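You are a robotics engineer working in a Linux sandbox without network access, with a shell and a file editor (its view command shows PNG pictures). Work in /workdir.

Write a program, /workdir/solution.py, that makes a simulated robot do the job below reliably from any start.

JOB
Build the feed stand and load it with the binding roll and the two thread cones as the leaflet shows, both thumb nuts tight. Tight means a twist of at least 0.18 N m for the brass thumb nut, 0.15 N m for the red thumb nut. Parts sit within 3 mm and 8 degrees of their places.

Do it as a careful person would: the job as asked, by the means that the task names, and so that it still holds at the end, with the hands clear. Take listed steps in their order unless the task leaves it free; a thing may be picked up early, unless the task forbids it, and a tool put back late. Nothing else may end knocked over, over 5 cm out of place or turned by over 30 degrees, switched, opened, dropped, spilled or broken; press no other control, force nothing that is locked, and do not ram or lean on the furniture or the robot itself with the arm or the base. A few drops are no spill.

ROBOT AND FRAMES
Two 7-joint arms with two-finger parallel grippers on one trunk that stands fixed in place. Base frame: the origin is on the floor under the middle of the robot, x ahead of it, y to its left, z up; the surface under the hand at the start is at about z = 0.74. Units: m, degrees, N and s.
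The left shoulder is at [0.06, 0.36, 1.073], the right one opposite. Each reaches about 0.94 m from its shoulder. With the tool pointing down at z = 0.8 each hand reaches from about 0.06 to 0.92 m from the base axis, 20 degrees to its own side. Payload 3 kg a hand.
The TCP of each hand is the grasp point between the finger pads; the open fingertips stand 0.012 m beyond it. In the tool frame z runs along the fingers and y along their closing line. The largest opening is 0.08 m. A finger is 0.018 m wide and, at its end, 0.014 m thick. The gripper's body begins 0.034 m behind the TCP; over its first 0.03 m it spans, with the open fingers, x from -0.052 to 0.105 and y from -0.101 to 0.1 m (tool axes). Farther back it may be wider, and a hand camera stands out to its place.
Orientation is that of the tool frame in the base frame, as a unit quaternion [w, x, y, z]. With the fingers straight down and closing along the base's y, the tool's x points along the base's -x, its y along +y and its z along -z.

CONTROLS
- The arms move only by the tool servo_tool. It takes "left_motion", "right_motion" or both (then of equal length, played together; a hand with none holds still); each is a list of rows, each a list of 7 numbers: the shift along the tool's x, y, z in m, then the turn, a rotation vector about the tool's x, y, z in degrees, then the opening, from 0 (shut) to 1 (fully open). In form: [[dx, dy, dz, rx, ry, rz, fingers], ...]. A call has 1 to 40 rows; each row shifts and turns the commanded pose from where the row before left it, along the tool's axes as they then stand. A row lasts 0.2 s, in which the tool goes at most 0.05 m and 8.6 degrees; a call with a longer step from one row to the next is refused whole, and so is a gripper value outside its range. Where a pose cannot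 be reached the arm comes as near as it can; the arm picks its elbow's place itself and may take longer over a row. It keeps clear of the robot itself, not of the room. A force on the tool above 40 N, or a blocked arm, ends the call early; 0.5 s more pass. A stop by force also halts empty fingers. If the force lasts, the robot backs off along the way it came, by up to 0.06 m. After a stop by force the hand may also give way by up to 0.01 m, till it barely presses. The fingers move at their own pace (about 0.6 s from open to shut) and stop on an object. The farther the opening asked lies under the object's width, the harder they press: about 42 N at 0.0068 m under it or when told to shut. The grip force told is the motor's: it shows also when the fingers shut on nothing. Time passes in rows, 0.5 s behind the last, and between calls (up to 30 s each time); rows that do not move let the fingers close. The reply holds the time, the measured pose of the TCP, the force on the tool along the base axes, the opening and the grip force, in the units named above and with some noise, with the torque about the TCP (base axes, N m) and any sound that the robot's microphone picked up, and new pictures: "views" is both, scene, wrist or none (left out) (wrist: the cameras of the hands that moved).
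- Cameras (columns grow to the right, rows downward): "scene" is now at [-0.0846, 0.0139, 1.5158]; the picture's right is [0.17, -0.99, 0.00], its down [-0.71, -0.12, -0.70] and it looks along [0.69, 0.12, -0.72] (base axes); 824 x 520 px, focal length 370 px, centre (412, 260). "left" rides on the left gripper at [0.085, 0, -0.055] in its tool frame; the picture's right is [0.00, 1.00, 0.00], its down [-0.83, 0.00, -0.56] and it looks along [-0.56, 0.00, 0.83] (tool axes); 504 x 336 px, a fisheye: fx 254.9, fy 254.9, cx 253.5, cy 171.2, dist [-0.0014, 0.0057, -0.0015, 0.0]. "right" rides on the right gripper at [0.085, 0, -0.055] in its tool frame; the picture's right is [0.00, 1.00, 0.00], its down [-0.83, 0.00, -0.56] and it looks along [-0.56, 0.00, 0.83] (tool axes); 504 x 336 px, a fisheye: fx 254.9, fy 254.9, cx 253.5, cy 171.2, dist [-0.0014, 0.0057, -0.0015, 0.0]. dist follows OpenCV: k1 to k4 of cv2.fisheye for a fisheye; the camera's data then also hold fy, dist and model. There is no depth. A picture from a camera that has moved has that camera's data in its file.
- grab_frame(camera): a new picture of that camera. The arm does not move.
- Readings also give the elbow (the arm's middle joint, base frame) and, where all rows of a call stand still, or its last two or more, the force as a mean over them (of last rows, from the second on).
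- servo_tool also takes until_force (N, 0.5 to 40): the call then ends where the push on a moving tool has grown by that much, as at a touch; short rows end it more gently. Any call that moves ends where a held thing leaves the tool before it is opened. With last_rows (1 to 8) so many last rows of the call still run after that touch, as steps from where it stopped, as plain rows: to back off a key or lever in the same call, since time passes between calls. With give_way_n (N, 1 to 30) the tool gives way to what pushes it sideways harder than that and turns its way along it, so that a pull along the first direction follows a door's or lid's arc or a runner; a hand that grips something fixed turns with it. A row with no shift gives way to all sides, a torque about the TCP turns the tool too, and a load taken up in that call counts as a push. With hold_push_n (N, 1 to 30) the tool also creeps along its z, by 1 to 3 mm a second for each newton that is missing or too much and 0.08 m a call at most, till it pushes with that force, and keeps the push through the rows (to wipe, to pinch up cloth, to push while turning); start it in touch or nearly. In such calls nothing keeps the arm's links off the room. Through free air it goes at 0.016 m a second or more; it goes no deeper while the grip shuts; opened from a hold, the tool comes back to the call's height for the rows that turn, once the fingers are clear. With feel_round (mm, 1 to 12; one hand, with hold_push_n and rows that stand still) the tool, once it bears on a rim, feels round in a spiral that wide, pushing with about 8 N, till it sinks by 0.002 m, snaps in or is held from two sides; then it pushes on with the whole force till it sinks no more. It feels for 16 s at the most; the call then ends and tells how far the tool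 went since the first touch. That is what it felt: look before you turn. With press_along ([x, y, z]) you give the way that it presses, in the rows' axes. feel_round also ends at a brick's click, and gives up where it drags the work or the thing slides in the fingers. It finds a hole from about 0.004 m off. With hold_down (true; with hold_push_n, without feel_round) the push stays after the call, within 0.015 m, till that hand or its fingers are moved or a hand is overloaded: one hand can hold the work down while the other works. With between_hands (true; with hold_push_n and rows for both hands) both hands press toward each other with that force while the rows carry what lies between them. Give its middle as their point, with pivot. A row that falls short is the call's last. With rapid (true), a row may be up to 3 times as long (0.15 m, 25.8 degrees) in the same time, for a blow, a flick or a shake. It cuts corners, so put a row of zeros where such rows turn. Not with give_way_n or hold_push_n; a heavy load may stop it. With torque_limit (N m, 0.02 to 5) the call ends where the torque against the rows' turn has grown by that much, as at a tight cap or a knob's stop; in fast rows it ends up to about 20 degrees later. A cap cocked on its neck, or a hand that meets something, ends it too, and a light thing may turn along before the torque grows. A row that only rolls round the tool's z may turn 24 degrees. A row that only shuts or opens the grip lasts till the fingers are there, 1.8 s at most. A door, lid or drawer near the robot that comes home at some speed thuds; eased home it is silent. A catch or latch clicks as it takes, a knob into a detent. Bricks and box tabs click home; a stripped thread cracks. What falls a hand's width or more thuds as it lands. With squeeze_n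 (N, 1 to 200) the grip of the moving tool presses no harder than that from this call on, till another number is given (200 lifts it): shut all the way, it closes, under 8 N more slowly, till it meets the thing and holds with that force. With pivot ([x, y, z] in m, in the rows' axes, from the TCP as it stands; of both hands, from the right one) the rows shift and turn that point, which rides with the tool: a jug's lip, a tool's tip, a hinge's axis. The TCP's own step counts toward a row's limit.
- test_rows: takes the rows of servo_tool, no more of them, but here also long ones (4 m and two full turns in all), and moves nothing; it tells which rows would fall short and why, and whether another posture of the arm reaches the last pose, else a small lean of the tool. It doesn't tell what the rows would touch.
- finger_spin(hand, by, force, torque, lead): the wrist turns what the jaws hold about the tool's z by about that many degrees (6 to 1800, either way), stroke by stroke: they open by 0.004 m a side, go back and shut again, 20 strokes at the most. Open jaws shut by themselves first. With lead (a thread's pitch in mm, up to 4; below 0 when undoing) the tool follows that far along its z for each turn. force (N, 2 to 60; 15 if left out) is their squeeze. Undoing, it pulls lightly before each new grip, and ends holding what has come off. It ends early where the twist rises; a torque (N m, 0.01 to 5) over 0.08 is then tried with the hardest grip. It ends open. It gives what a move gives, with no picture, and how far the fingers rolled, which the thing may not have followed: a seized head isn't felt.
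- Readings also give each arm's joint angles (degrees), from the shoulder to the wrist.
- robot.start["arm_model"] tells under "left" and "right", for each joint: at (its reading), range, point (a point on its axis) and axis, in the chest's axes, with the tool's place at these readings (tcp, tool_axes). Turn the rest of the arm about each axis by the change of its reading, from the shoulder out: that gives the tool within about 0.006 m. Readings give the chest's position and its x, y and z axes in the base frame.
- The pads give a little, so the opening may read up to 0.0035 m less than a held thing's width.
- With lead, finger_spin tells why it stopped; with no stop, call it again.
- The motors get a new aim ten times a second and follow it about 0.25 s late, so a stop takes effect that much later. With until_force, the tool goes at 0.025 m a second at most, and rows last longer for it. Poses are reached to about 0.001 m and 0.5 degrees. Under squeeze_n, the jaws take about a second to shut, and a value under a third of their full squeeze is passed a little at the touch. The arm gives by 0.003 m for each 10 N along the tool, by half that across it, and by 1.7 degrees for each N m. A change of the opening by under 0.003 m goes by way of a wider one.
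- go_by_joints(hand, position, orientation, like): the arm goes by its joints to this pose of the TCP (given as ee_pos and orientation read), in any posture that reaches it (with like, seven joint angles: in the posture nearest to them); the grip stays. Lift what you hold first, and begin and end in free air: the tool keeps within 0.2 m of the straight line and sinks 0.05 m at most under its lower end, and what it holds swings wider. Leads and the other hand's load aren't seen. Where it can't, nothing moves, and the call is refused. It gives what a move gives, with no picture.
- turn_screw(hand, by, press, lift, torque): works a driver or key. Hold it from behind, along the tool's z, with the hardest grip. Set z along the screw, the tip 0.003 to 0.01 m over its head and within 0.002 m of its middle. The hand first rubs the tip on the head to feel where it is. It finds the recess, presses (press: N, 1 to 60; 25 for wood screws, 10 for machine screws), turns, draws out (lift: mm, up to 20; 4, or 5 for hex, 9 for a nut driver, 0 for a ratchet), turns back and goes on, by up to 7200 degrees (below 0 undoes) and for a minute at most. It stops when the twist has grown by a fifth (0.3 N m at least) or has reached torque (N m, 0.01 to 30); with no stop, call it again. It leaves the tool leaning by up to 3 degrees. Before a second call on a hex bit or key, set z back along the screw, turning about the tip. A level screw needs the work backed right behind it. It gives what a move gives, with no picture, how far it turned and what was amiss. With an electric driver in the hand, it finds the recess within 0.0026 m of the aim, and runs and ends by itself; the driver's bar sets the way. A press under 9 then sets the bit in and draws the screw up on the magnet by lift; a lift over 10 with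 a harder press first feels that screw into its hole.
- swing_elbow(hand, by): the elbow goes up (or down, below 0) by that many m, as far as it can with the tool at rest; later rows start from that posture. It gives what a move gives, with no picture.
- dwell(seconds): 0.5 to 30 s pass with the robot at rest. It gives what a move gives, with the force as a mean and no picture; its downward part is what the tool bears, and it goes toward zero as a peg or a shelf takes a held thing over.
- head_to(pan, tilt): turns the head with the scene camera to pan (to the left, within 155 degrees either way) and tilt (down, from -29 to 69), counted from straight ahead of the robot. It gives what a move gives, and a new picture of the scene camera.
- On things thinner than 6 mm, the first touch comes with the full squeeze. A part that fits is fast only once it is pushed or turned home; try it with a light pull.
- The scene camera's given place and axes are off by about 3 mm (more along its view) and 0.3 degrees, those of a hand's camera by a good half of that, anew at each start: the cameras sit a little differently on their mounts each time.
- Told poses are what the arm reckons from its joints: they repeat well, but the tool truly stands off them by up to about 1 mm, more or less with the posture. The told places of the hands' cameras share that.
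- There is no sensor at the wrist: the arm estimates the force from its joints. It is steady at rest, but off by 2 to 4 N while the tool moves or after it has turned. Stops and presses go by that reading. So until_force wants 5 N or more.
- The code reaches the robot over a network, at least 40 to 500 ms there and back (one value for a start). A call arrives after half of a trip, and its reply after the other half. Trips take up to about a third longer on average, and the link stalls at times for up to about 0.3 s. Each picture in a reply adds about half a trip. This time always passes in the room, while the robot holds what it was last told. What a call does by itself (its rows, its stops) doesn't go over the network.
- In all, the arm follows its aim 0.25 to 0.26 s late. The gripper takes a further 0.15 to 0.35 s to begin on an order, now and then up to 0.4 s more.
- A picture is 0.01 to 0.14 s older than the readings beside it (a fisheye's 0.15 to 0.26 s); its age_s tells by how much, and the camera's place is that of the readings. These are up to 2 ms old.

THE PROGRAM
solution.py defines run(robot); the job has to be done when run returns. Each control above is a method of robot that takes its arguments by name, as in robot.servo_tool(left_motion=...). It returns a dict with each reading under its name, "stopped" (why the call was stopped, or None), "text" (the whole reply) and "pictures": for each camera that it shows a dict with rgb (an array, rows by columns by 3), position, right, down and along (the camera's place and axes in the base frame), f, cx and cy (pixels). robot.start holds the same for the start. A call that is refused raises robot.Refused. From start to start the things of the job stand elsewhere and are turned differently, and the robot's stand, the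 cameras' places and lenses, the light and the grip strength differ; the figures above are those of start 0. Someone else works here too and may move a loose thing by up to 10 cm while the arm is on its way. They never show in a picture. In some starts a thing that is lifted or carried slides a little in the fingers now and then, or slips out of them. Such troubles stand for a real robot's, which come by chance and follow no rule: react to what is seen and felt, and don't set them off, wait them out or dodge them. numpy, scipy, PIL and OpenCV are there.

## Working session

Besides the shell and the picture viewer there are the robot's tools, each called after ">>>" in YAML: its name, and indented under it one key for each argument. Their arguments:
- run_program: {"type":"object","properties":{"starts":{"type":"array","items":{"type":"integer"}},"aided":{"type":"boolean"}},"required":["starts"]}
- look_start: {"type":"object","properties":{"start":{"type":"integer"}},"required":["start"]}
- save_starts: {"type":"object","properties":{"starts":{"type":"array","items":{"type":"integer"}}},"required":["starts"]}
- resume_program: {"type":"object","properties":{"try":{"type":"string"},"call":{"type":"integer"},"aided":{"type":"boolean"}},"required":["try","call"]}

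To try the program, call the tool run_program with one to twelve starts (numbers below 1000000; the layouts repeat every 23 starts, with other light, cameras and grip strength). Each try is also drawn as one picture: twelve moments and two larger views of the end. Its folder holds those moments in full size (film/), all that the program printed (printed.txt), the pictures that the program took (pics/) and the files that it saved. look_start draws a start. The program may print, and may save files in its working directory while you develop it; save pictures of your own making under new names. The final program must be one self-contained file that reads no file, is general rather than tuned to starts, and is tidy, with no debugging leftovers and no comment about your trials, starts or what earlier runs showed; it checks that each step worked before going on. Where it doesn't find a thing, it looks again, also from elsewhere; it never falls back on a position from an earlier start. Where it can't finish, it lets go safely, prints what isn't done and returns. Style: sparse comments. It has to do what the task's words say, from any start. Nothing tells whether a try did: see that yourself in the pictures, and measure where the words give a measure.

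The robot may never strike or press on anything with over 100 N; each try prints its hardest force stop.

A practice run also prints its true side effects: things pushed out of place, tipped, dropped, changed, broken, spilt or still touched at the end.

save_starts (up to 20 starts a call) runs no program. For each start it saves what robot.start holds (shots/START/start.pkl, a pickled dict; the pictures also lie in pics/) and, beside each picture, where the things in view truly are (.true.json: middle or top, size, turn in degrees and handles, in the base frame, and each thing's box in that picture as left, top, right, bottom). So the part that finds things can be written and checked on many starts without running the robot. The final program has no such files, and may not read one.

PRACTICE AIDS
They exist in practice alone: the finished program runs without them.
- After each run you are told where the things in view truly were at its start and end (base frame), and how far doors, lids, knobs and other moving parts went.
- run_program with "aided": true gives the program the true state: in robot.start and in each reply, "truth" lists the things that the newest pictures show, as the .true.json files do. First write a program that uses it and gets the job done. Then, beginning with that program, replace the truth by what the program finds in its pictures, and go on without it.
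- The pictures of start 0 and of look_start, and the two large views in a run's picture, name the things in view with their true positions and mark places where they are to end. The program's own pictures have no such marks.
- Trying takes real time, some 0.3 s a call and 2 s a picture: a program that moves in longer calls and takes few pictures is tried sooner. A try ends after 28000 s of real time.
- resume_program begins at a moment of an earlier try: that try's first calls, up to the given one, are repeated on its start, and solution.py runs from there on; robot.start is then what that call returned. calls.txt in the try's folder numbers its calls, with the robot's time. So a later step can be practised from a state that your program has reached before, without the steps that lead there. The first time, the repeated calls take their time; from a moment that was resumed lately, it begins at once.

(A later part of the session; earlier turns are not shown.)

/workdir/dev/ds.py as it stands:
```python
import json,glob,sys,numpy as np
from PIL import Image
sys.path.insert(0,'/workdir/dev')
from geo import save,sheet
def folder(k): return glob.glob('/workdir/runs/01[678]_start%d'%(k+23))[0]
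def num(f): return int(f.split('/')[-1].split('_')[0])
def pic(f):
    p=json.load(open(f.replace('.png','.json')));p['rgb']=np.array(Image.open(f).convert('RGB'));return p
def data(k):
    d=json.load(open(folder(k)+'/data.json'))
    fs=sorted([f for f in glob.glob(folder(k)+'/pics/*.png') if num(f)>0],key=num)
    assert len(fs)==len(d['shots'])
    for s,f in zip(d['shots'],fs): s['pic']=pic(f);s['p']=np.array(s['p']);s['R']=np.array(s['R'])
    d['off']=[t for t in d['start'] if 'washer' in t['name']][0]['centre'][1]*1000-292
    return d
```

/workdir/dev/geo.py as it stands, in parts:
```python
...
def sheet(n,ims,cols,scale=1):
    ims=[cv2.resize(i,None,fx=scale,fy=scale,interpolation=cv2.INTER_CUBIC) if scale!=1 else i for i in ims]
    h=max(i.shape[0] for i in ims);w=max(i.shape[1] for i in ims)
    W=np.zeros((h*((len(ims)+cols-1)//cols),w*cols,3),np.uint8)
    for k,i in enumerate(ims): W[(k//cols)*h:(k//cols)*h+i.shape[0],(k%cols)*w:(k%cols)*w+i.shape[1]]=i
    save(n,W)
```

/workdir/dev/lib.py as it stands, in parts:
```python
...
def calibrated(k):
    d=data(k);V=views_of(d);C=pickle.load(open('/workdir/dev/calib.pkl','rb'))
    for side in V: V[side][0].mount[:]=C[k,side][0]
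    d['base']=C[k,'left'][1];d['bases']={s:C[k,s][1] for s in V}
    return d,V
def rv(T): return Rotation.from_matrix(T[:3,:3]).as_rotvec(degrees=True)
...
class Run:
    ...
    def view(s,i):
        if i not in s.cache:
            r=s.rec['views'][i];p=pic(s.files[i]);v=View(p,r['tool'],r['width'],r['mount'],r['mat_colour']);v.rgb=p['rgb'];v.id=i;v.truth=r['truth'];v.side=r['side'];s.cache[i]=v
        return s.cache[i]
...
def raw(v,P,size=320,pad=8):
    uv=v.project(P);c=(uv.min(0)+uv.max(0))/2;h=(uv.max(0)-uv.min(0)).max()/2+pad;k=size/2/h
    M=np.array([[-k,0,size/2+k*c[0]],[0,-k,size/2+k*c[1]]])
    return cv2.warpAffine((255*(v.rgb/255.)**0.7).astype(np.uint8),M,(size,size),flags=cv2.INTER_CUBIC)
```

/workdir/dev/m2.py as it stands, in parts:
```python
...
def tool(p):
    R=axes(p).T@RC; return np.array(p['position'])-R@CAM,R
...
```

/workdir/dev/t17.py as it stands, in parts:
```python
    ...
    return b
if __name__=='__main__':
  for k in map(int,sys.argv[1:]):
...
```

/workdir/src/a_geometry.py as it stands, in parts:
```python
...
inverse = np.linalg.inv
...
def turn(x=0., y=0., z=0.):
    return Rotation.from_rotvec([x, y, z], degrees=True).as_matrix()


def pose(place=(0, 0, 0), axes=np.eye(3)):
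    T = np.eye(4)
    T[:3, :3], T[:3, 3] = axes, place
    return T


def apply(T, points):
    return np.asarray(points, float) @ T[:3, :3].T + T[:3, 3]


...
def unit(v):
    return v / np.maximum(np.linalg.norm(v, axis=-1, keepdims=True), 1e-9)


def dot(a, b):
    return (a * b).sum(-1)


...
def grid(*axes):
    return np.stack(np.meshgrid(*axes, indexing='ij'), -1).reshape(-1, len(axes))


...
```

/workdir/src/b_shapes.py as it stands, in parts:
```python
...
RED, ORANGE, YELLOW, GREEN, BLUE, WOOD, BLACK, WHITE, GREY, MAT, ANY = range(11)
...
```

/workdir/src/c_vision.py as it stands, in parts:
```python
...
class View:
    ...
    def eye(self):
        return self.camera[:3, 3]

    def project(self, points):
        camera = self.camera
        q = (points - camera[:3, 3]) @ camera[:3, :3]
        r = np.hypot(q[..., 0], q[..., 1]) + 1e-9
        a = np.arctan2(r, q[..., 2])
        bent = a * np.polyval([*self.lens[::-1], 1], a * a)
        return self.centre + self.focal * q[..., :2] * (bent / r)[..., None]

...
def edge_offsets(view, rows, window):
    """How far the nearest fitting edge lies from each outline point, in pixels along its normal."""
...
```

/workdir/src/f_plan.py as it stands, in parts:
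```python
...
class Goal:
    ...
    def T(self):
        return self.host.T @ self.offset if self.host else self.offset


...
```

View /workdir/pics/show.png

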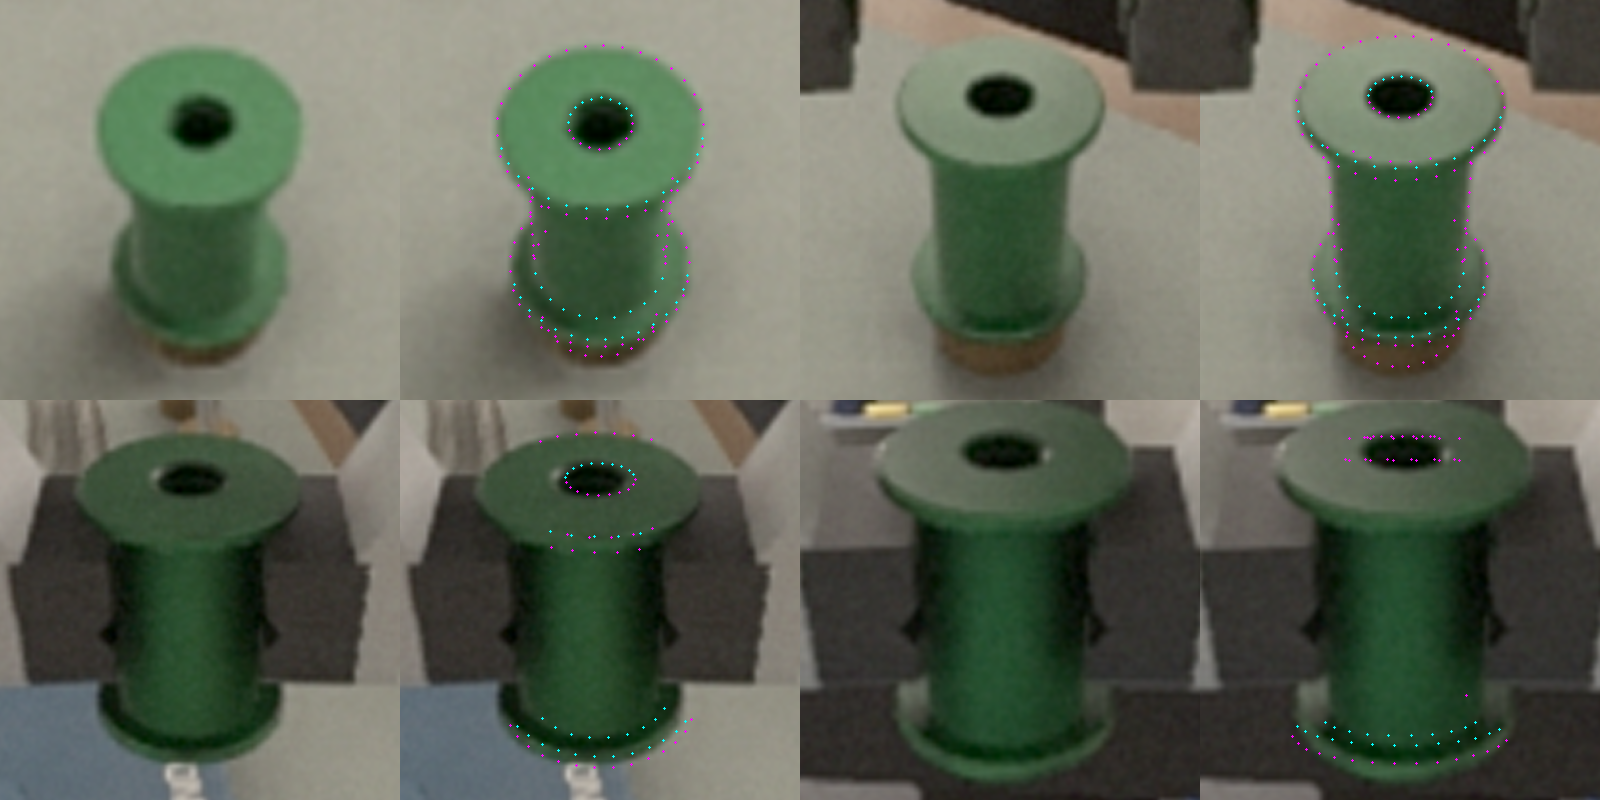

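```bash
cd /workdir && cat dev/m3.py | head -40; sed -n 1,20p runs/020_start5/log.txt | head -5; cd dev; python - <<'E'
from lib import *
r=Run(20)
ims=[]
for i in (sorted(r.rec['views'])[3],25,30):
    v=r.view(i);ims.append(cv2.resize((255*(v.rgb/255.)**0.6).astype(np.uint8),None,fx=1.6,fy=1.6,interpolation=cv2.INTER_CUBIC))
v=r.view(sorted(r.rec['views'])[3]);ims.append(cv2.resize(raw(v,apply(v.tool,grid([-10,10],[38,70],[-25,13])),537),(806,537)))
sheet('show',ims,2)
E
```

```text
from m2 import *
def flines(f,w):
    # f in mm
    L=[((9,f[0],-6),(9,f[1],10)),((8,f[2],f[4]),(-8,f[3],f[4])),((f[5],2,f[6]),(f[5],8.5,f[6]+f[9])),((f[7],2,f[8]),(f[7],7.5,f[8]+f[10]))]
    P=[];T=[]
    for s in (-1,1):
        for A,B in L:
            p,t=line((np.array(A)/1000+[0,w/2,0])*[1,s,1],(np.array(B)/1000+[0,w/2,0])*[1,s,1],8);P.append(p);T.append(t)
    return np.concatenate(P),np.concatenate(T)
def toolcam(p,c):
    dR=Rot.from_rotvec(c[3:],degrees=True).as_matrix();A=RC@dR.T
    return dict(p,position=dR@CAM+np.array(c[:3])/1000,right=A[0],down=A[1],along=A[2])
sets=[]
for s in (6,1,16,5):
    for side in ('left','right'):
        V=[prep(load(f)) for f in sorted(glob.glob(f'../runs/008_start{s}/pics/*{side}.png'))[1:]][:5]
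        for p,g in zip(V,(1,.3,1,.6,1)): p['w']=0.08*g
        sets.append((s,side,V))
f=np.array([9.1,8.9,8.3,8.3,-5.8,9,12,-9,-5.8,0,0.])
cs=np.zeros((len(sets),6))
cs[:,:3]=[(-2.09,.52,-1.87),(-2.22,.4,-2.53),(-3.92,.95,2.89),(.66,-.5,-2.48),(-1.64,-2.14,.03),(2.38,1.64,-1.75),(1.83,-.14,-1.1),(-3.02,.04,1.22)]
free=[0,1,2,3,4,6,8,9,10]
for w in (6,5,3,2,2):
    obs=[]
    for (s,side,V),c in zip(sets,cs):
        for p in V:
            P,T=flines(f,p['w']);q=toolcam(p,c);uv=project(q,P);t=project(q,P+1e-4*T)-uv;t/=np.linalg.norm(t,axis=1,keepdims=True);n=np.stack([t[:,1],-t[:,0]],1)
            d,g=edges(p,uv,n,w);obs.append((uv+d[:,None]*n,n,(g>4)*np.minimum(1,g/12)))
    def res(v):
        ff=f.copy();ff[free]=v[:len(free)];C=v[len(free):].reshape(-1,6);out=[];k=0
        FL={wd:flines(ff,wd)[0] for wd in {p['w'] for p in sets[0][2]}}
        for (s,side,V),c in zip(sets,C):
            q=toolcam(V[0],c)
            for p in V:
                e,n,wt=obs[k];k+=1;out.append(((project(q,FL[p['w']])-e)*n).sum(1)*wt)
        return np.concatenate(out+[C[:,3:].ravel()*0.3/0.17,C[:,:3].ravel()*0.1])
    r=least_squares(res,np.r_[f[free],cs.ravel()],loss='soft_l1',f_scale=0.3,max_nfev=8)
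    f[free]=r.x[:len(free)];cs=r.x[len(free):].reshape(-1,6)
    print(w,f.round(2),np.median(np.abs(r.fun)).round(3))
print(cs.round(2))
   3     8 base [698.4, 61.2, 751.3] [0.0, -0.0, 0.1] 0.76
  13    46 calibrated left [696.2, 60.3, 751.3] [-0.0, 0.02, 0.08] mount [-0.5, -0.9, -1.4] [0.23, -0.03, -0.02] 0.79
  23    85 calibrated right [696.0, 60.4, 751.7] [-0.08, 0.05, -0.04] mount [-0.7, 1.1, 3.4] [0.06, 0.05, 0.19] 0.76
  23    85 found yellow flange 0.88 [601.4, 445.0, 751.5] t0 False
  23    85 found white flange 0.87 [804.7, 483.3, 751.5] t0 False
```

View /workdir/pics/show.png

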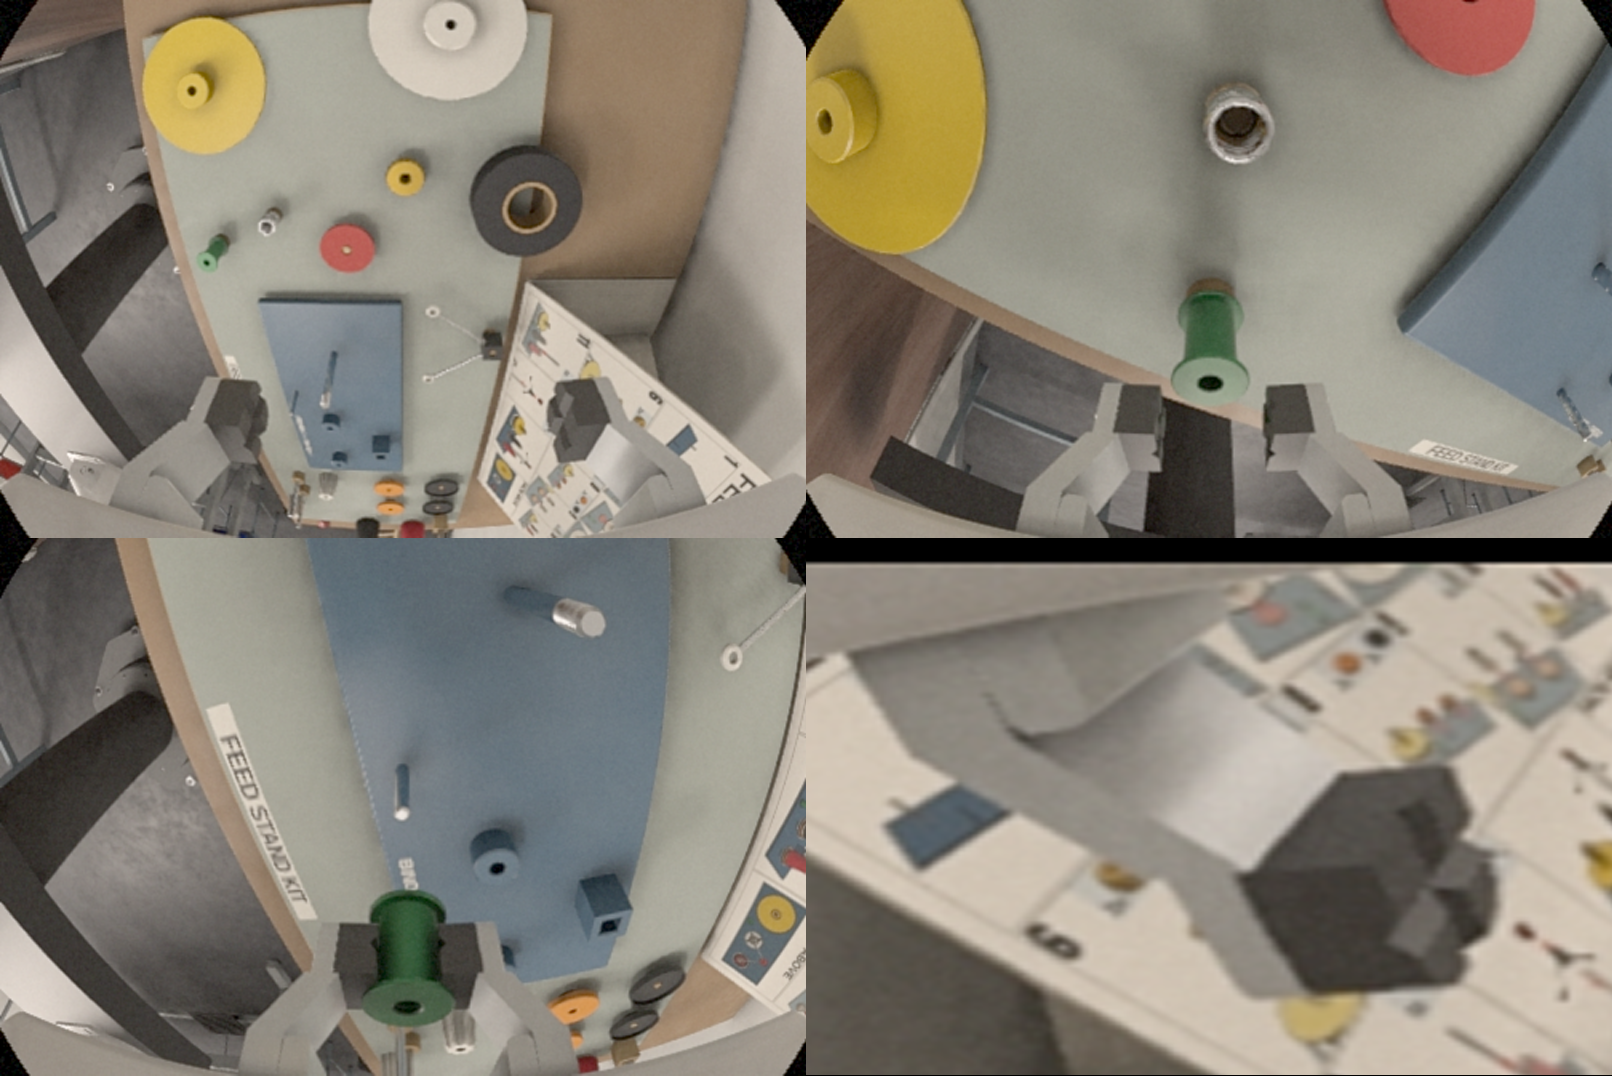

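```bash
cd /workdir/dev && cat > t24.py <<'E'
from lib import *
def pad_rows(tool,w,f=(9.4,8.0,-5.17,-4.45,10.15)):
    rows=[];tag=[]
    for s in (-1,1):
        for n,(a,b) in enumerate((((9,f[0],-4),(9,f[0],8.5)),((7,f[1],f[2]),(-7,f[1],f[2])),((-9,2.5,f[3]),(-9,7,f[3])),((9,2,f[4]),(9,8.5,f[4])))):
            a,b=[(np.array(q)+[0,w/2,0])*[1,s,1] for q in (a,b)]
            for p in np.linspace(a,b,10): rows.append(np.r_[apply(tool,p),tool[:3,:3]@unit(b-a),0,0,0,ANY]);tag.append(n)
    return np.array(rows),np.array(tag)
if __name__=='__main__':
  out=[];ims=[]
  for k in range(23):
    d,V=calibrated(k)
    for side in V:
        x=np.zeros(3)
        for win in (6,3,2):
            J=[];O=[];W=[];Tg=[]
            for v in V[side][:9]:
                rows,tag=pad_rows(v.tool@pose(x),80);o,w,bp=edge_offsets(v,rows,win);J.append(bp@v.tool[:3,:3]);O.append(o);W.append(w);Tg.append(tag)
            J,O,W,Tg=np.vstack(J),np.concatenate(O),np.concatenate(W),np.concatenate(Tg);c=np.zeros(3)
            for _ in range(6):
                m=O-J@c;t=W/(1+(m/(0.25*win))**2);c=np.linalg.solve(J.T@(t[:,None]*J)+np.eye(3),J.T@(t*O))
            x+=c
        out.append(x);print(k,side,x.round(2),[np.median(abs(m[Tg==n])).round(2).item() for n in range(4)])
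        if k<4:
            v=V[side][2];P=rows[:,:3] if 0 else pad_rows(v.tool@pose(x),80)[0][:40,:3];im=raw(v,P,400,15)
            uv=v.project(P);c=(uv.min(0)+uv.max(0))/2;h=(uv.max(0)-uv.min(0)).max()/2+15
            for q in 200-(uv-c)*200/h: cv2.circle(im,tuple(int(a) for a in q),1,(255,0,255),-1)
            ims.append(im)
  out=np.array(out);print(out.mean(0),out.std(0));print('los',(out@[-.84,0,.54]).std(),'perp',(out@[.54,0,.84]).std());sheet('show',ims,4)
E
OMP_NUM_THREADS=1 python t24.py
```

```text
0 left [ 0.3  -0.51 -1.32] [1.13, 0.67, 0.55, 0.87]
0 right [-0.37 -0.69 -0.78] [1.02, 0.54, 0.76, 0.88]
1 left [ 0.19 -0.09 -1.34] [0.67, 0.91, 0.56, 0.66]
1 right [ 0.44 -0.35 -1.05] [0.58, 0.67, 0.53, 0.78]
2 left [-0.27 -0.37 -0.66] [0.75, 0.79, 0.45, 0.85]
2 right [ 0.12 -0.57 -2.02] [0.97, 0.44, 0.53, 0.77]
3 left [ 0.24 -0.16 -0.85] [0.95, 0.59, 0.55, 0.94]
3 right [ 0.52 -0.21 -1.56] [1.16, 0.74, 0.7, 0.88]
4 left [-1.1   0.44 -0.72] [0.87, 0.95, 0.49, 0.68]
4 right [-0.84  0.52 -0.96] [0.74, 1.12, 0.6, 0.78]
5 left [-0.84  0.22 -0.55] [0.85, 0.7, 0.54, 0.91]
5 right [-0.37  0.56 -1.93] [0.36, 0.5, 0.37, 0.38]
6 left [ 1.08 -0.31 -1.76] [0.83, 0.68, 0.35, 0.6]
6 right [ 0.14 -0.33 -0.97] [0.79, 0.8, 0.73, 1.0]
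7 left [ 0.2  -0.64 -1.81] [0.91, 0.99, 0.85, 1.08]
7 right [ 0.26 -0.48 -1.98] [0.98, 0.78, 0.61, 0.78]
8 left [-0.55  0.51 -1.07] [0.99, 0.68, 0.51, 0.72]
8 right [ 0.1   0.63 -1.09] [0.62, 0.65, 0.6, 0.89]
9 left [-1.14  0.11 -0.87] [1.0, 1.01, 0.37, 0.51]
9 right [-0.42  1.07 -0.78] [0.68, 0.7, 0.61, 0.72]
10 left [-0.07  0.68 -1.3 ] [1.0, 0.49, 0.93, 1.23]
10 right [-0.04  0.97 -0.59] [0.7, 1.03, 0.53, 0.76]
11 left [-0.57 -0.58 -2.1 ] [0.45, 0.8, 0.49, 0.75]
11 right [-0.1   0.55 -1.72] [1.11, 1.23, 0.64, 0.69]
12 left [ 0.   -0.52 -1.52] [0.69, 0.5, 0.83, 0.87]
12 right [-0.46 -0.38 -1.75] [0.96, 0.55, 0.74, 0.8]
13 left [ 0.48  0.64 -1.59] [0.77, 0.75, 0.8, 1.03]
13 right [ 0.99  0.02 -1.02] [0.66, 0.85, 0.48, 0.59]
14 left [ 0.27 -0.61 -1.41] [0.73, 0.8, 0.8, 1.01]
14 right [-0.81 -0.28 -1.6 ] [0.83, 0.58, 0.38, 0.55]
15 left [-0.13  0.86 -0.95] [0.74, 0.58, 0.38, 0.55]
15 right [ 0.67  0.19 -0.93] [0.74, 0.72, 0.41, 0.74]
16 left [ 0.02  0.79 -1.23] [0.63, 0.58, 0.51, 0.81]
16 right [ 0.52  0.32 -1.51] [0.58, 0.56, 0.73, 0.83]
17 left [ 0.09 -0.21 -0.12] [0.77, 0.94, 0.53, 0.76]
17 right [ 0.31 -0.64 -0.46] [0.71, 0.58, 0.79, 0.99]
18 left [-0.36 -0.45 -0.64] [0.87, 1.11, 0.77, 1.17]
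18 right [ 0.14 -0.46 -1.67] [1.22, 1.25, 0.85, 0.95]
19 left [ 0.64 -0.27 -1.11] [0.85, 1.0, 0.62, 0.79]
19 right [ 0.1  -0.72 -0.6 ] [0.8, 0.62, 0.51, 0.79]
20 left [-0.    1.05 -0.61] [0.89, 0.61, 0.69, 0.96]
20 right [ 0.83  0.14 -1.55] [0.61, 0.94, 0.89, 0.76]
21 left [ 0.21  0.25 -1.56] [1.2, 0.81, 0.47, 0.66]
21 right [ 0.33  0.61 -0.54] [0.67, 0.48, 0.39, 0.51]
22 left [ 0.17 -0.57 -1.93] [0.51, 0.72, 0.33, 0.55]
22 right [-0.28 -0.31 -0.33] [0.87, 0.49, 0.41, 0.55]
[ 0.01461286  0.00852004 -1.18176933] [0.50138158 0.53478621 0.50557984]
los 0.5455470945556297 perp 0.45601891160226465
```

View /workdir/pics/show.png

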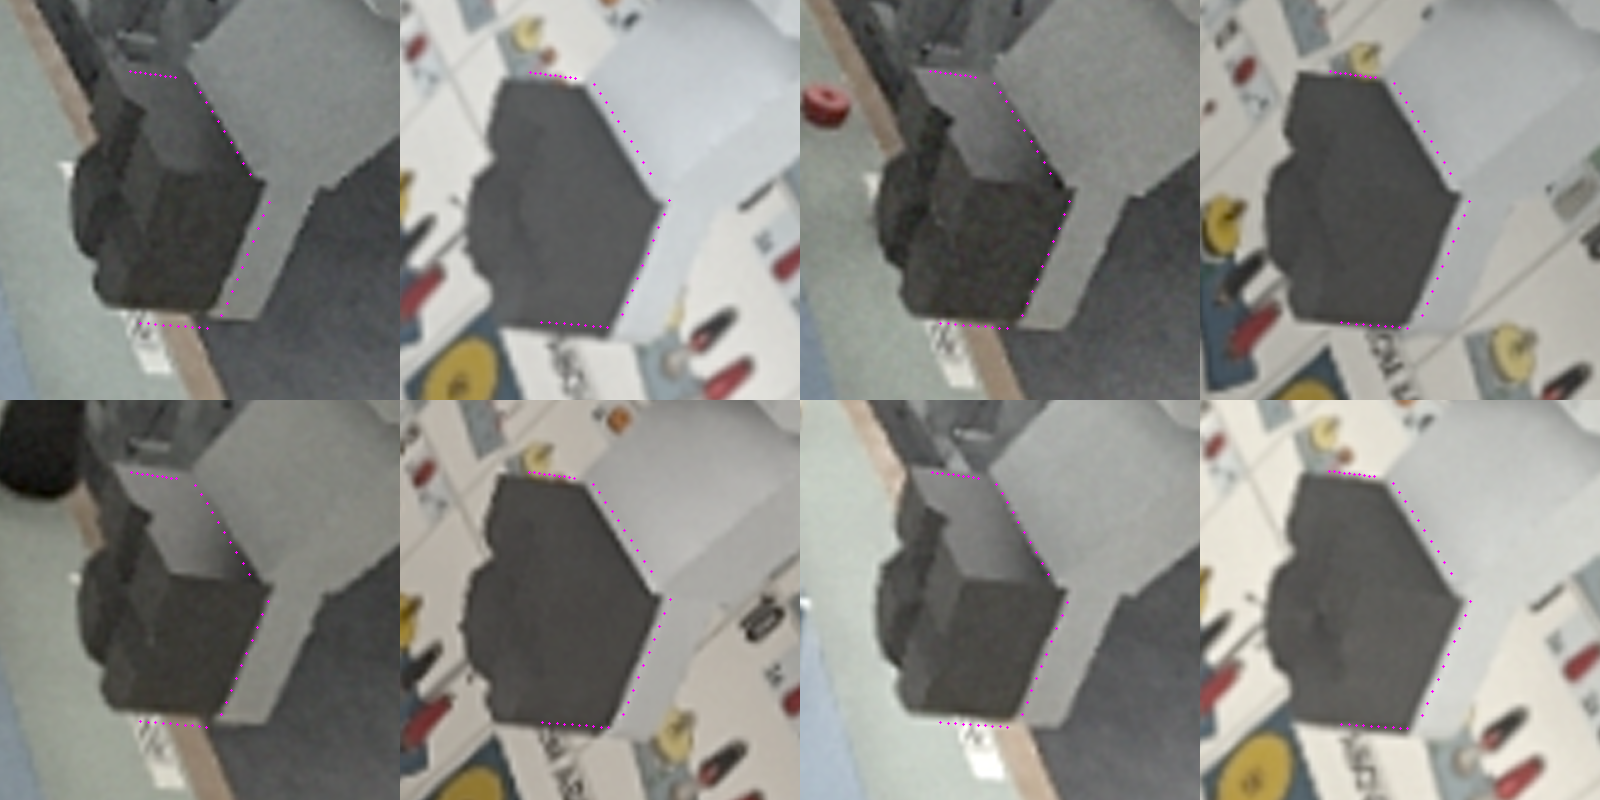

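```bash
cd /workdir/dev && cat > t25.py <<'E'
from lib import *
LINES=np.array([((9,9.2,-4),(9,9.0,8.5)),((7,7.8,-6),(-7,7.8,-6)),((-9,2.5,-5.8),(-9,7,-5.8)),((9,2,9),(9,8,9))],float)
FREE=np.array([[0,1,0],[0,1,0],[0,0,1],[0,0,1.]])
def pad_rows(tool,w):
    rows=[];aux=[]
    for s in (-1,1):
        for n,(a,b) in enumerate(LINES):
            a,b=[(np.array(q)+[0,w/2,0])*[1,s,1] for q in (a,b)]
            for t in np.linspace(0,1,10): rows.append(np.r_[apply(tool,a+t*(b-a)),tool[:3,:3]@unit(b-a),0,0,0,ANY]);aux.append([n,t,*(FREE[n]*[1,s,1])])
    return np.array(rows),np.array(aux)
S=[]
for k in range(23):
    d,V=calibrated(k)
    S+=[V[side][:9:2] for side in V]
X=np.zeros((len(S),4))
for win in (6,4,3,2,2):
    J=[];O=[];W=[];N=[]
    for i,vs in enumerate(S):
        for v in vs:
            rows,aux=pad_rows(v.tool@pose(X[i,:3],turn(z=X[i,3])),80);o,w,bp=edge_offsets(v,rows,win);b=bp@v.tool[:3,:3]
            j=np.zeros((len(rows),8+4*len(S)));n=aux[:,0].astype(int);g=dot(b,aux[:,2:]);r=np.arange(len(rows))
            j[r,2*n]=g*(1-aux[:,1]);j[r,2*n+1]=g*aux[:,1];j[:,8+4*i:11+4*i]=b;j[:,11+4*i]=np.radians(np.cross(apply(inverse(v.tool),rows[:,:3]),b))[:,2]
            J.append(j);O.append(o);W.append(w);N.append(n)
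    J,O,W,N=np.vstack(J),np.concatenate(O),np.concatenate(W),np.concatenate(N);c=np.zeros(J.shape[1]);P=np.diag(np.r_[np.full(8,.1),np.ones(4*len(S))]);x=np.r_[np.zeros(8),X.ravel()]
    for _ in range(6):
        m=O-J@c;t=W/(1+(m/(0.25*win))**2);c=np.linalg.solve(J.T@(t[:,None]*J)+P,J.T@(t*O)-P@x)
    X+=c[8:].reshape(-1,4);LINES+=c[:8].reshape(4,2,1)*FREE[:,None]
    print(win,[np.median(abs(m[N==n])).round(2).item() for n in range(4)],X.std(0).round(2))
print(LINES.round(2).tolist());print(X[:,1].round(1));print('los',(X[:,:3]@[-.84,0,.54]).std(),'perp',(X[:,:3]@[.54,0,.84]).std())
E
OMP_NUM_THREADS=1 python t25.py
```

```text
6 [1.27, 0.92, 0.6, 0.86] [0.38 0.38 0.44 0.28]
4 [1.16, 0.85, 0.52, 0.76] [0.48 0.47 0.45 0.27]
3 [0.96, 0.79, 0.49, 0.68] [0.55 0.54 0.44 0.27]
2 [0.72, 0.66, 0.46, 0.63] [0.59 0.59 0.44 0.26]
2 [0.7, 0.63, 0.46, 0.6] [0.6  0.61 0.44 0.27]
[[[9.0, 9.6, -4.0], [9.0, 9.4, 8.5]], [[7.0, 8.42, -6.0], [-7.0, 8.4, -6.0]], [[-9.0, 2.5, -5.65], [-9.0, 7.0, -5.76]], [[9.0, 2.0, 9.05], [9.0, 8.0, 9.17]]]
[-0.9 -0.8 -0.4 -0.4 -0.7 -0.5 -0.4 -0.1  0.7 -0.1  0.4 -0.  -1.  -0.5
 -1.  -0.7  0.8  0.7  0.5  0.6  0.7  1.3 -0.4 -0.1 -0.6 -0.5  0.3  0.3
 -1.  -0.6  0.5  0.3  0.4  0.2 -0.9 -0.7 -0.9 -0.6 -0.4 -0.5  0.9  0.1
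  0.1  0.7 -0.6 -0.6]
los 0.55878446439298 perp 0.483905230044142
```

```bash
cd /workdir/dev && cat > t25.py <<'E'
from lib import *
L0=np.array([((9,9.2,-4),(9,9.0,8.5)),((7,7.8,-6),(-7,7.8,-6)),((-9,2.5,-5.8),(-9,7,-5.8)),((9,2,9),(9,8,9))],float)
F0=np.array([[0,1,0],[0,1,0],[0,0,1],[0,0,1.]])
LINES=np.vstack([L0*[1,-1,1],L0]);FREE=np.vstack([F0,F0])
def pad_rows(tool,w):
    rows=[];aux=[]
    for n,(a,b) in enumerate(LINES):
        s=1 if n>3 else -1
        a,b=[np.array(q)+[0,s*w/2,0] for q in (a,b)]
        for t in np.linspace(0,1,10): rows.append(np.r_[apply(tool,a+t*(b-a)),tool[:3,:3]@unit(b-a),0,0,0,ANY]);aux.append([n,t,*FREE[n]])
    return np.array(rows),np.array(aux)
S=[]
for k in range(23):
    d,V=calibrated(k)
    S+=[V[side][:9:2] for side in V]
X=np.zeros((len(S),4));M=16
for win in (6,4,3,2,2):
    J=[];O=[];W=[];N=[];I=[]
    for i,vs in enumerate(S):
        for q,v in enumerate(vs):
            rows,aux=pad_rows(v.tool@pose(X[i,:3],turn(z=X[i,3])),80);o,w,bp=edge_offsets(v,rows,win);b=bp@v.tool[:3,:3]
            j=np.zeros((len(rows),M+4*len(S)));n=aux[:,0].astype(int);g=dot(b,aux[:,2:]);r=np.arange(len(rows))
            j[r,2*n]=g*(1-aux[:,1]);j[r,2*n+1]=g*aux[:,1];j[:,M+4*i:M+3+4*i]=b;j[:,M+3+4*i]=np.radians(np.cross(apply(inverse(v.tool),rows[:,:3]),b))[:,2]
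            J.append(j);O.append(o);W.append(w);N.append(n);I.append(0*n+i*10+q)
    J,O,W,N,I=np.vstack(J),np.concatenate(O),np.concatenate(W),np.concatenate(N),np.concatenate(I);c=np.zeros(J.shape[1]);P=np.diag(np.r_[np.full(M,.1),np.ones(4*len(S))]);x=np.r_[np.zeros(M),X.ravel()]
    for _ in range(6):
        m=O-J@c;t=W/(1+(m/(0.25*win))**2);c=np.linalg.solve(J.T@(t[:,None]*J)+P,J.T@(t*O)-P@x)
    X+=c[M:].reshape(-1,4);LINES+=c[:M].reshape(8,2,1)*FREE[:,None]
    print(win,[np.median(abs(m[N==n])).round(2).item() for n in range(8)],X.std(0).round(2))
print(LINES.round(2).tolist());print(X[:,1].round(1));print('los',(X[:,:3]@[-.84,0,.54]).std(),'perp',(X[:,:3]@[.54,0,.84]).std())
for i in range(3):
    for q in range(5): print(i,q,[np.median(m[(N==n)&(I==i*10+q)]).round(1).item() for n in range(8)])
E
OMP_NUM_THREADS=1 python t25.py
```

```text
6 [1.27, 0.88, 0.61, 0.83, 1.26, 0.96, 0.6, 0.9] [0.38 0.38 0.44 0.28]
4 [1.11, 0.8, 0.53, 0.73, 1.19, 0.89, 0.53, 0.8] [0.48 0.47 0.45 0.27]
3 [0.93, 0.76, 0.5, 0.67, 0.99, 0.8, 0.48, 0.7] [0.55 0.54 0.44 0.27]
2 [0.72, 0.66, 0.48, 0.61, 0.72, 0.67, 0.45, 0.62] [0.59 0.59 0.44 0.26]
2 [0.7, 0.63, 0.47, 0.61, 0.69, 0.64, 0.44, 0.62] [0.6  0.61 0.44 0.27]
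[[[9.0, -9.77, -4.0], [9.0, -9.55, 8.5]], [[7.0, -8.57, -6.0], [-7.0, -8.5, -6.0]], [[-9.0, -2.5, -5.67], [-9.0, -7.0, -5.76]], [[9.0, -2.0, 9.02], [9.0, -8.0, 9.14]], [[9.0, 9.42, -4.0], [9.0, 9.22, 8.5]], [[7.0, 8.27, -6.0], [-7.0, 8.3, -6.0]], [[-9.0, 2.5, -5.64], [-9.0, 7.0, -5.77]], [[9.0, 2.0, 9.06], [9.0, 8.0, 9.18]]]
[-0.7 -0.8 -0.2 -0.2 -0.6 -0.4 -0.3  0.   0.9  0.   0.5  0.1 -0.8 -0.4
 -0.8 -0.5  1.   0.8  0.6  0.8  0.8  1.4 -0.3  0.  -0.5 -0.4  0.4  0.4
 -0.9 -0.4  0.6  0.4  0.6  0.3 -0.8 -0.5 -0.8 -0.5 -0.2 -0.3  1.   0.3
  0.3  0.8 -0.5 -0.5]
los 0.560877903998878 perp 0.48213977177951073
0 0 [1.6, -0.2, -1.3, -1.6, 0.1, -1.1, 1.0, 1.5]
0 1 [-2.0, -0.1, 1.4, 2.1, 1.4, 0.8, -2.1, -2.2]
0 2 [-0.6, 1.2, -0.7, -1.4, -0.4, 1.5, 1.0, 1.6]
0 3 [0.0, -0.1, -0.0, -0.1, 0.2, 0.1, -0.2, 0.1]
0 4 [-0.2, -0.5, 0.6, 0.6, -0.1, 0.2, -0.3, -0.2]
1 0 [0.1, -0.4, 0.4, 0.6, 0.5, -0.4, 0.1, 0.3]
1 1 [-1.7, 2.1, -0.3, -1.2, -1.9, 2.5, 1.9, -0.7]
1 2 [-1.7, 0.2, 1.2, 1.9, 1.3, -0.2, -1.0, -1.3]
1 3 [0.4, 0.1, -0.5, -0.8, -1.7, 0.7, 0.3, 1.0]
1 4 [-0.0, -0.8, 0.6, 0.0, -1.0, 0.7, -0.1, -0.3]
2 0 [0.3, 0.4, -0.5, -1.1, -1.6, 0.6, 0.5, 0.9]
2 1 [-0.0, -1.1, 1.0, 1.1, 1.6, -0.2, -1.4, -1.6]
2 2 [0.3, 1.6, 0.0, -0.2, 0.2, 1.8, 0.2, 0.1]
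2 3 [0.0, -0.1, 0.0, -0.1, 0.1, -0.3, 0.0, 0.1]
2 4 [-0.1, 2.1, 0.3, 1.0, 0.0, 1.1, -1.0, -1.7]
```

```bash
cd /workdir/dev && cat ../runs/020_start5/pics/044_left.json; echo; python - <<'E'
from lib import *
r=Run(20)
for i in sorted(r.rec['views'])[:26]:
    v=r.view(i);C=inverse(v.tool)@v.told;print(i,v.side,C[:3,3].round(2),rv(C).round(2))
d,V=calibrated(0)
for v in V['left'][:5]: C=inverse(v.tool)@v.told;print(C[:3,3].round(2),rv(C).round(2))
E
```

```text
{"position": [0.656, 0.1749, 0.9253], "right": [0.9853, -0.1708, 0.0038], "down": [-0.1429, -0.8111, 0.5673], "along": [-0.0938, -0.5595, -0.8235], "f": 254.9, "cx": 253.5, "cy": 171.2, "fy": 254.9, "dist": [-0.0014, 0.0057, -0.0015, 0.0], "model": "fisheye", "age_s": 0.223}
3 left [ 83.8   0.4 -55.4] [-26.79 -26.77  87.01]
4 left [ 84.1   0.3 -55.5] [-26.78 -26.77  87.03]
5 left [ 84.    0.2 -55.3] [-26.79 -26.76  87.02]
6 left [ 85.44   1.13 -55.65] [-26.86 -26.78  86.96]
7 left [ 84.59  -0.85 -55.38] [-26.8  -26.87  86.98]
8 left [ 84.49  -0.71 -55.65] [-26.74 -26.78  87.02]
9 left [ 84.19  -0.46 -55.34] [-26.78 -26.81  86.99]
10 left [ 84.39   0.67 -55.4 ] [-26.77 -26.78  86.99]
11 left [ 85.68   0.88 -55.81] [-26.77 -26.73  87.11]
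12 left [ 85.83  -0.16 -55.57] [-26.8  -26.74  87.15]
14 right [ 84.1   0.3 -55.1] [-26.77 -26.76  87.05]
15 right [ 84.3   0.3 -55.2] [-26.79 -26.78  87.05]
16 right [ 84.6   -0.66 -55.4 ] [-26.7  -26.8   87.05]
17 right [ 85.26   0.88 -55.2 ] [-26.85 -26.82  87.07]
18 right [ 85.02   0.87 -55.41] [-26.78 -26.75  87.01]
19 right [ 85.04   1.15 -55.11] [-26.77 -26.75  87.01]
20 right [ 84.02   0.23 -54.87] [-26.79 -26.81  87.01]
21 right [ 84.79  -0.81 -55.41] [-26.86 -26.76  87.03]
22 right [ 85.88  -0.34 -55.21] [-26.82 -26.8   87.07]
24 left [ 85.06   1.17 -55.61] [-26.81 -26.85  87.04]
25 left [ 86.14   0.36 -55.52] [-26.88 -26.76  87.08]
30 left [ 85.41   0.95 -55.36] [-26.86 -26.79  87.01]
33 left [ 85.97  -0.11 -55.65] [-26.88 -26.88  87.  ]
34 left [ 85.61  -0.47 -55.67] [-26.9  -26.78  87.07]
41 left [ 85.66   0.16 -56.26] [-26.82 -26.74  87.06]
44 left [ 84.01  -0.55 -55.81] [-26.72 -26.76  87.06]
[ 85.6  -1.4 -55.4] [-26.9  -26.82  87.08]
[ 85.8  -1.2 -55.9] [-26.89 -26.82  87.12]
[ 83.56  -0.94 -56.16] [-26.84 -26.62  87.15]
[ 8.631e+01  6.000e-02 -5.605e+01] [-26.88 -26.89  87.12]
[ 8.592e+01 -3.000e-02 -5.568e+01] [-26.83 -26.88  87.06]
```

```bash
cd /workdir/dev && python - <<'E'
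from lib import *
r=Run(20)
N=np.array([[0,1,0],[-.829,0,-.559],[-.559,0,.829]]).T
for i in sorted(r.rec['views'])[:40]:
    v=r.view(i);C=inverse(v.tool)@v.told;print(i,v.side,v.tool[:3,3].round(0),(v.told[:3,3]-apply(v.tool,[85,0,-55])).round(2),rv(pose(axes=v.told[:3,:3]@(v.tool[:3,:3]@N).T)).round(2), rv(pose(axes=C[:3,:3]@N.T)).round(2))
E
cat ../start0/pics/000_left.json; echo; grep -n "shots" exp016.py
```

```text
3 left [ 560.  150. 1019.] [1.2 0.4 0.4] [-0.01 -0.2   0.07] [ 0.01 -0.2  -0.07]
4 left [ 583.  192. 1021.] [0.9 0.3 0.5] [-0.01 -0.2   0.05] [ 0.01 -0.2  -0.05]
5 left [ 584.  441. 1020.] [1.  0.2 0.3] [-0.   -0.2   0.06] [ 0.   -0.2  -0.06]
6 left [ 773.  391. 1019.] [1.13 0.44 0.64] [-0.26 -0.02  0.12] [-0.02 -0.26 -0.12]
7 left [ 772.  211. 1018.] [0.94 0.1  0.38] [ 0.23 -0.16  0.07] [ 0.07 -0.27 -0.06]
8 left [698. 101. 990.] [0.87 0.06 0.65] [ 0.12 -0.13  0.05] [ 0.04 -0.17 -0.05]
9 left [698. 101. 905.] [0.82 0.45 0.33] [ 0.17 -0.15  0.07] [ 0.04 -0.22 -0.07]
10 left [699. 101. 905.] [0.82 0.39 0.4 ] [-0.11 -0.17  0.08] [ 0.03 -0.2  -0.08]
11 left [699. 101. 905.] [1.   0.48 0.81] [-0.16  0.   -0.02] [-0.03 -0.16  0.01]
12 left [698. 101. 906.] [0.84 0.13 0.57] [-0.05  0.18 -0.05] [-0.06 -0.18  0.05]
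14 right [ 580.  -69. 1019.] [0.9 0.3 0.1] [-0.   -0.18  0.04] [ 0.   -0.18 -0.04]
15 right [ 582. -320. 1020.] [0.7 0.3 0.2] [-0.   -0.21  0.02] [ 0.   -0.21 -0.02]
16 right [ 771. -270. 1020.] [0.66 0.4  0.4 ] [ 0.17 -0.07  0.01] [ 0.07 -0.17 -0.01]
17 right [ 771.  -90. 1019.] [0.73 0.55 0.2 ] [-0.25 -0.11 -0.  ] [-0.02 -0.27  0.  ]
18 right [696.  20. 990.] [0.64 0.58 0.41] [-0.14 -0.12  0.07] [-0.   -0.18 -0.07]
19 right [696.  20. 905.] [0.84 0.78 0.11] [-0.14 -0.11  0.07] [ 0.01 -0.18 -0.07]
20 right [696.  20. 905.] [ 0.72  0.7  -0.14] [ 0.09 -0.21  0.06] [ 0.03 -0.23 -0.06]
21 right [696.  20. 905.] [0.69 0.48 0.4 ] [0.2  0.13 0.06] [-0.05 -0.24 -0.06]
22 right [696.  20. 905.] [0.8  0.5  0.21] [-0.05  0.23  0.  ] [-0.01 -0.24 -0.  ]
24 left [594. 297. 850.] [1.14 0.27 0.61] [-0.26 -0.02  0.02] [ 0.03 -0.26 -0.02]
25 left [594. 295. 810.] [1.17 0.25 0.52] [-0.19  0.17  0.02] [-0.08 -0.24 -0.02]
30 left [640.  91. 870.] [1.01 0.24 0.36] [-0.26  0.01  0.07] [-0.03 -0.26 -0.07]
33 left [640.  90. 869.] [0.94 0.28 0.64] [-0.04  0.33  0.05] [ 0.02 -0.33 -0.05]
34 left [648.  91. 869.] [0.76 0.6  0.33] [-0.1   0.26  0.05] [-0.08 -0.27 -0.02]
41 left [646.  92. 884.] [1.18 0.05 0.81] [-0.06  0.19  0.05] [-0.05 -0.2  -0.04]
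44 left [611. 103. 980.] [1.09 0.31 0.81] [ 0.08 -0.13  0.02] [ 0.03 -0.15 -0.02]
45 left [612. 103. 980.] [0.94 0.33 0.7 ] [-0.16 -0.2   0.02] [-0.03 -0.26 -0.02]
46 left [612. 103. 979.] [1.13 0.51 0.57] [-0.15  0.19 -0.  ] [-0.06 -0.24  0.  ]
47 left [ 580.  190. 1020.] [ 1.3 -0.1  0.6] [ 0.03 -0.22  0.02] [-0.03 -0.22 -0.02]
48 left [ 581.  441. 1020.] [0.9 0.5 0.6] [ 0.04 -0.24  0.  ] [-0.04 -0.24 -0.  ]
49 left [ 771.  390. 1020.] [0.88 0.24 1.04] [-0.17  0.04  0.02] [ 0.04 -0.17 -0.02]
50 left [ 770.  210. 1020.] [1.07 0.24 0.73] [ 0.12 -0.08 -0.04] [ 0.03 -0.14  0.04]
52 right [ 580.  -69. 1020.] [0.99 0.53 0.13] [ 0.01 -0.21  0.07] [-0.01 -0.21 -0.07]
53 right [ 581. -320. 1020.] [0.7  0.55 0.3 ] [-0.01 -0.26  0.03] [ 0.01 -0.26 -0.03]
54 right [ 771. -269. 1021.] [1.   0.52 0.28] [0.22 0.04 0.11] [-0.04 -0.22 -0.11]
55 right [ 770.  -89. 1020.] [0.73 0.84 0.44] [-0.22 -0.08 -0.01] [-0.   -0.24  0.01]
57 left [ 525.  320. 1020.] [0.77 0.06 0.79] [ 0.06 -0.3   0.13] [-0.06 -0.3  -0.13]
58 left [ 656.  461. 1022.] [0.99 0.18 0.34] [-0.11  0.25  0.  ] [ 0.03 -0.27 -0.  ]
59 left [ 756.  310. 1020.] [0.71 0.32 0.63] [-0.14 -0.12  0.04] [ 0.06 -0.18 -0.04]
60 left [ 675.  101. 1020.] [1.   0.32 0.88] [-0.08  0.16  0.09] [ 0.04 -0.18 -0.09]
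{"position": [0.4694, 0.242, 1.1338], "right": [0.001, 1.0, 0.0001], "down": [0.8262, -0.0009, 0.5634], "along": [0.5634, -0.0005, -0.8262], "f": 254.9, "cx": 253.5, "cy": 171.2, "fy": 254.9, "dist": [-0.0014, 0.0057, -0.0015, 0.0], "model": "fisheye", "age_s": 0.26}
32:        r=s.robot.grab_frame(camera=s.side);shots.append(dict(tag=tag,side=s.side,p=s.p.tolist(),R=s.R.tolist(),truth=r.get('truth'),position=list(map(float,r['pictures'][s.side]['position']))))
33:log=[];shots=[]
53:    json.dump(dict(shots=shots,log=log,start=robot.start['truth']),open('data.json','w'),default=str)
```

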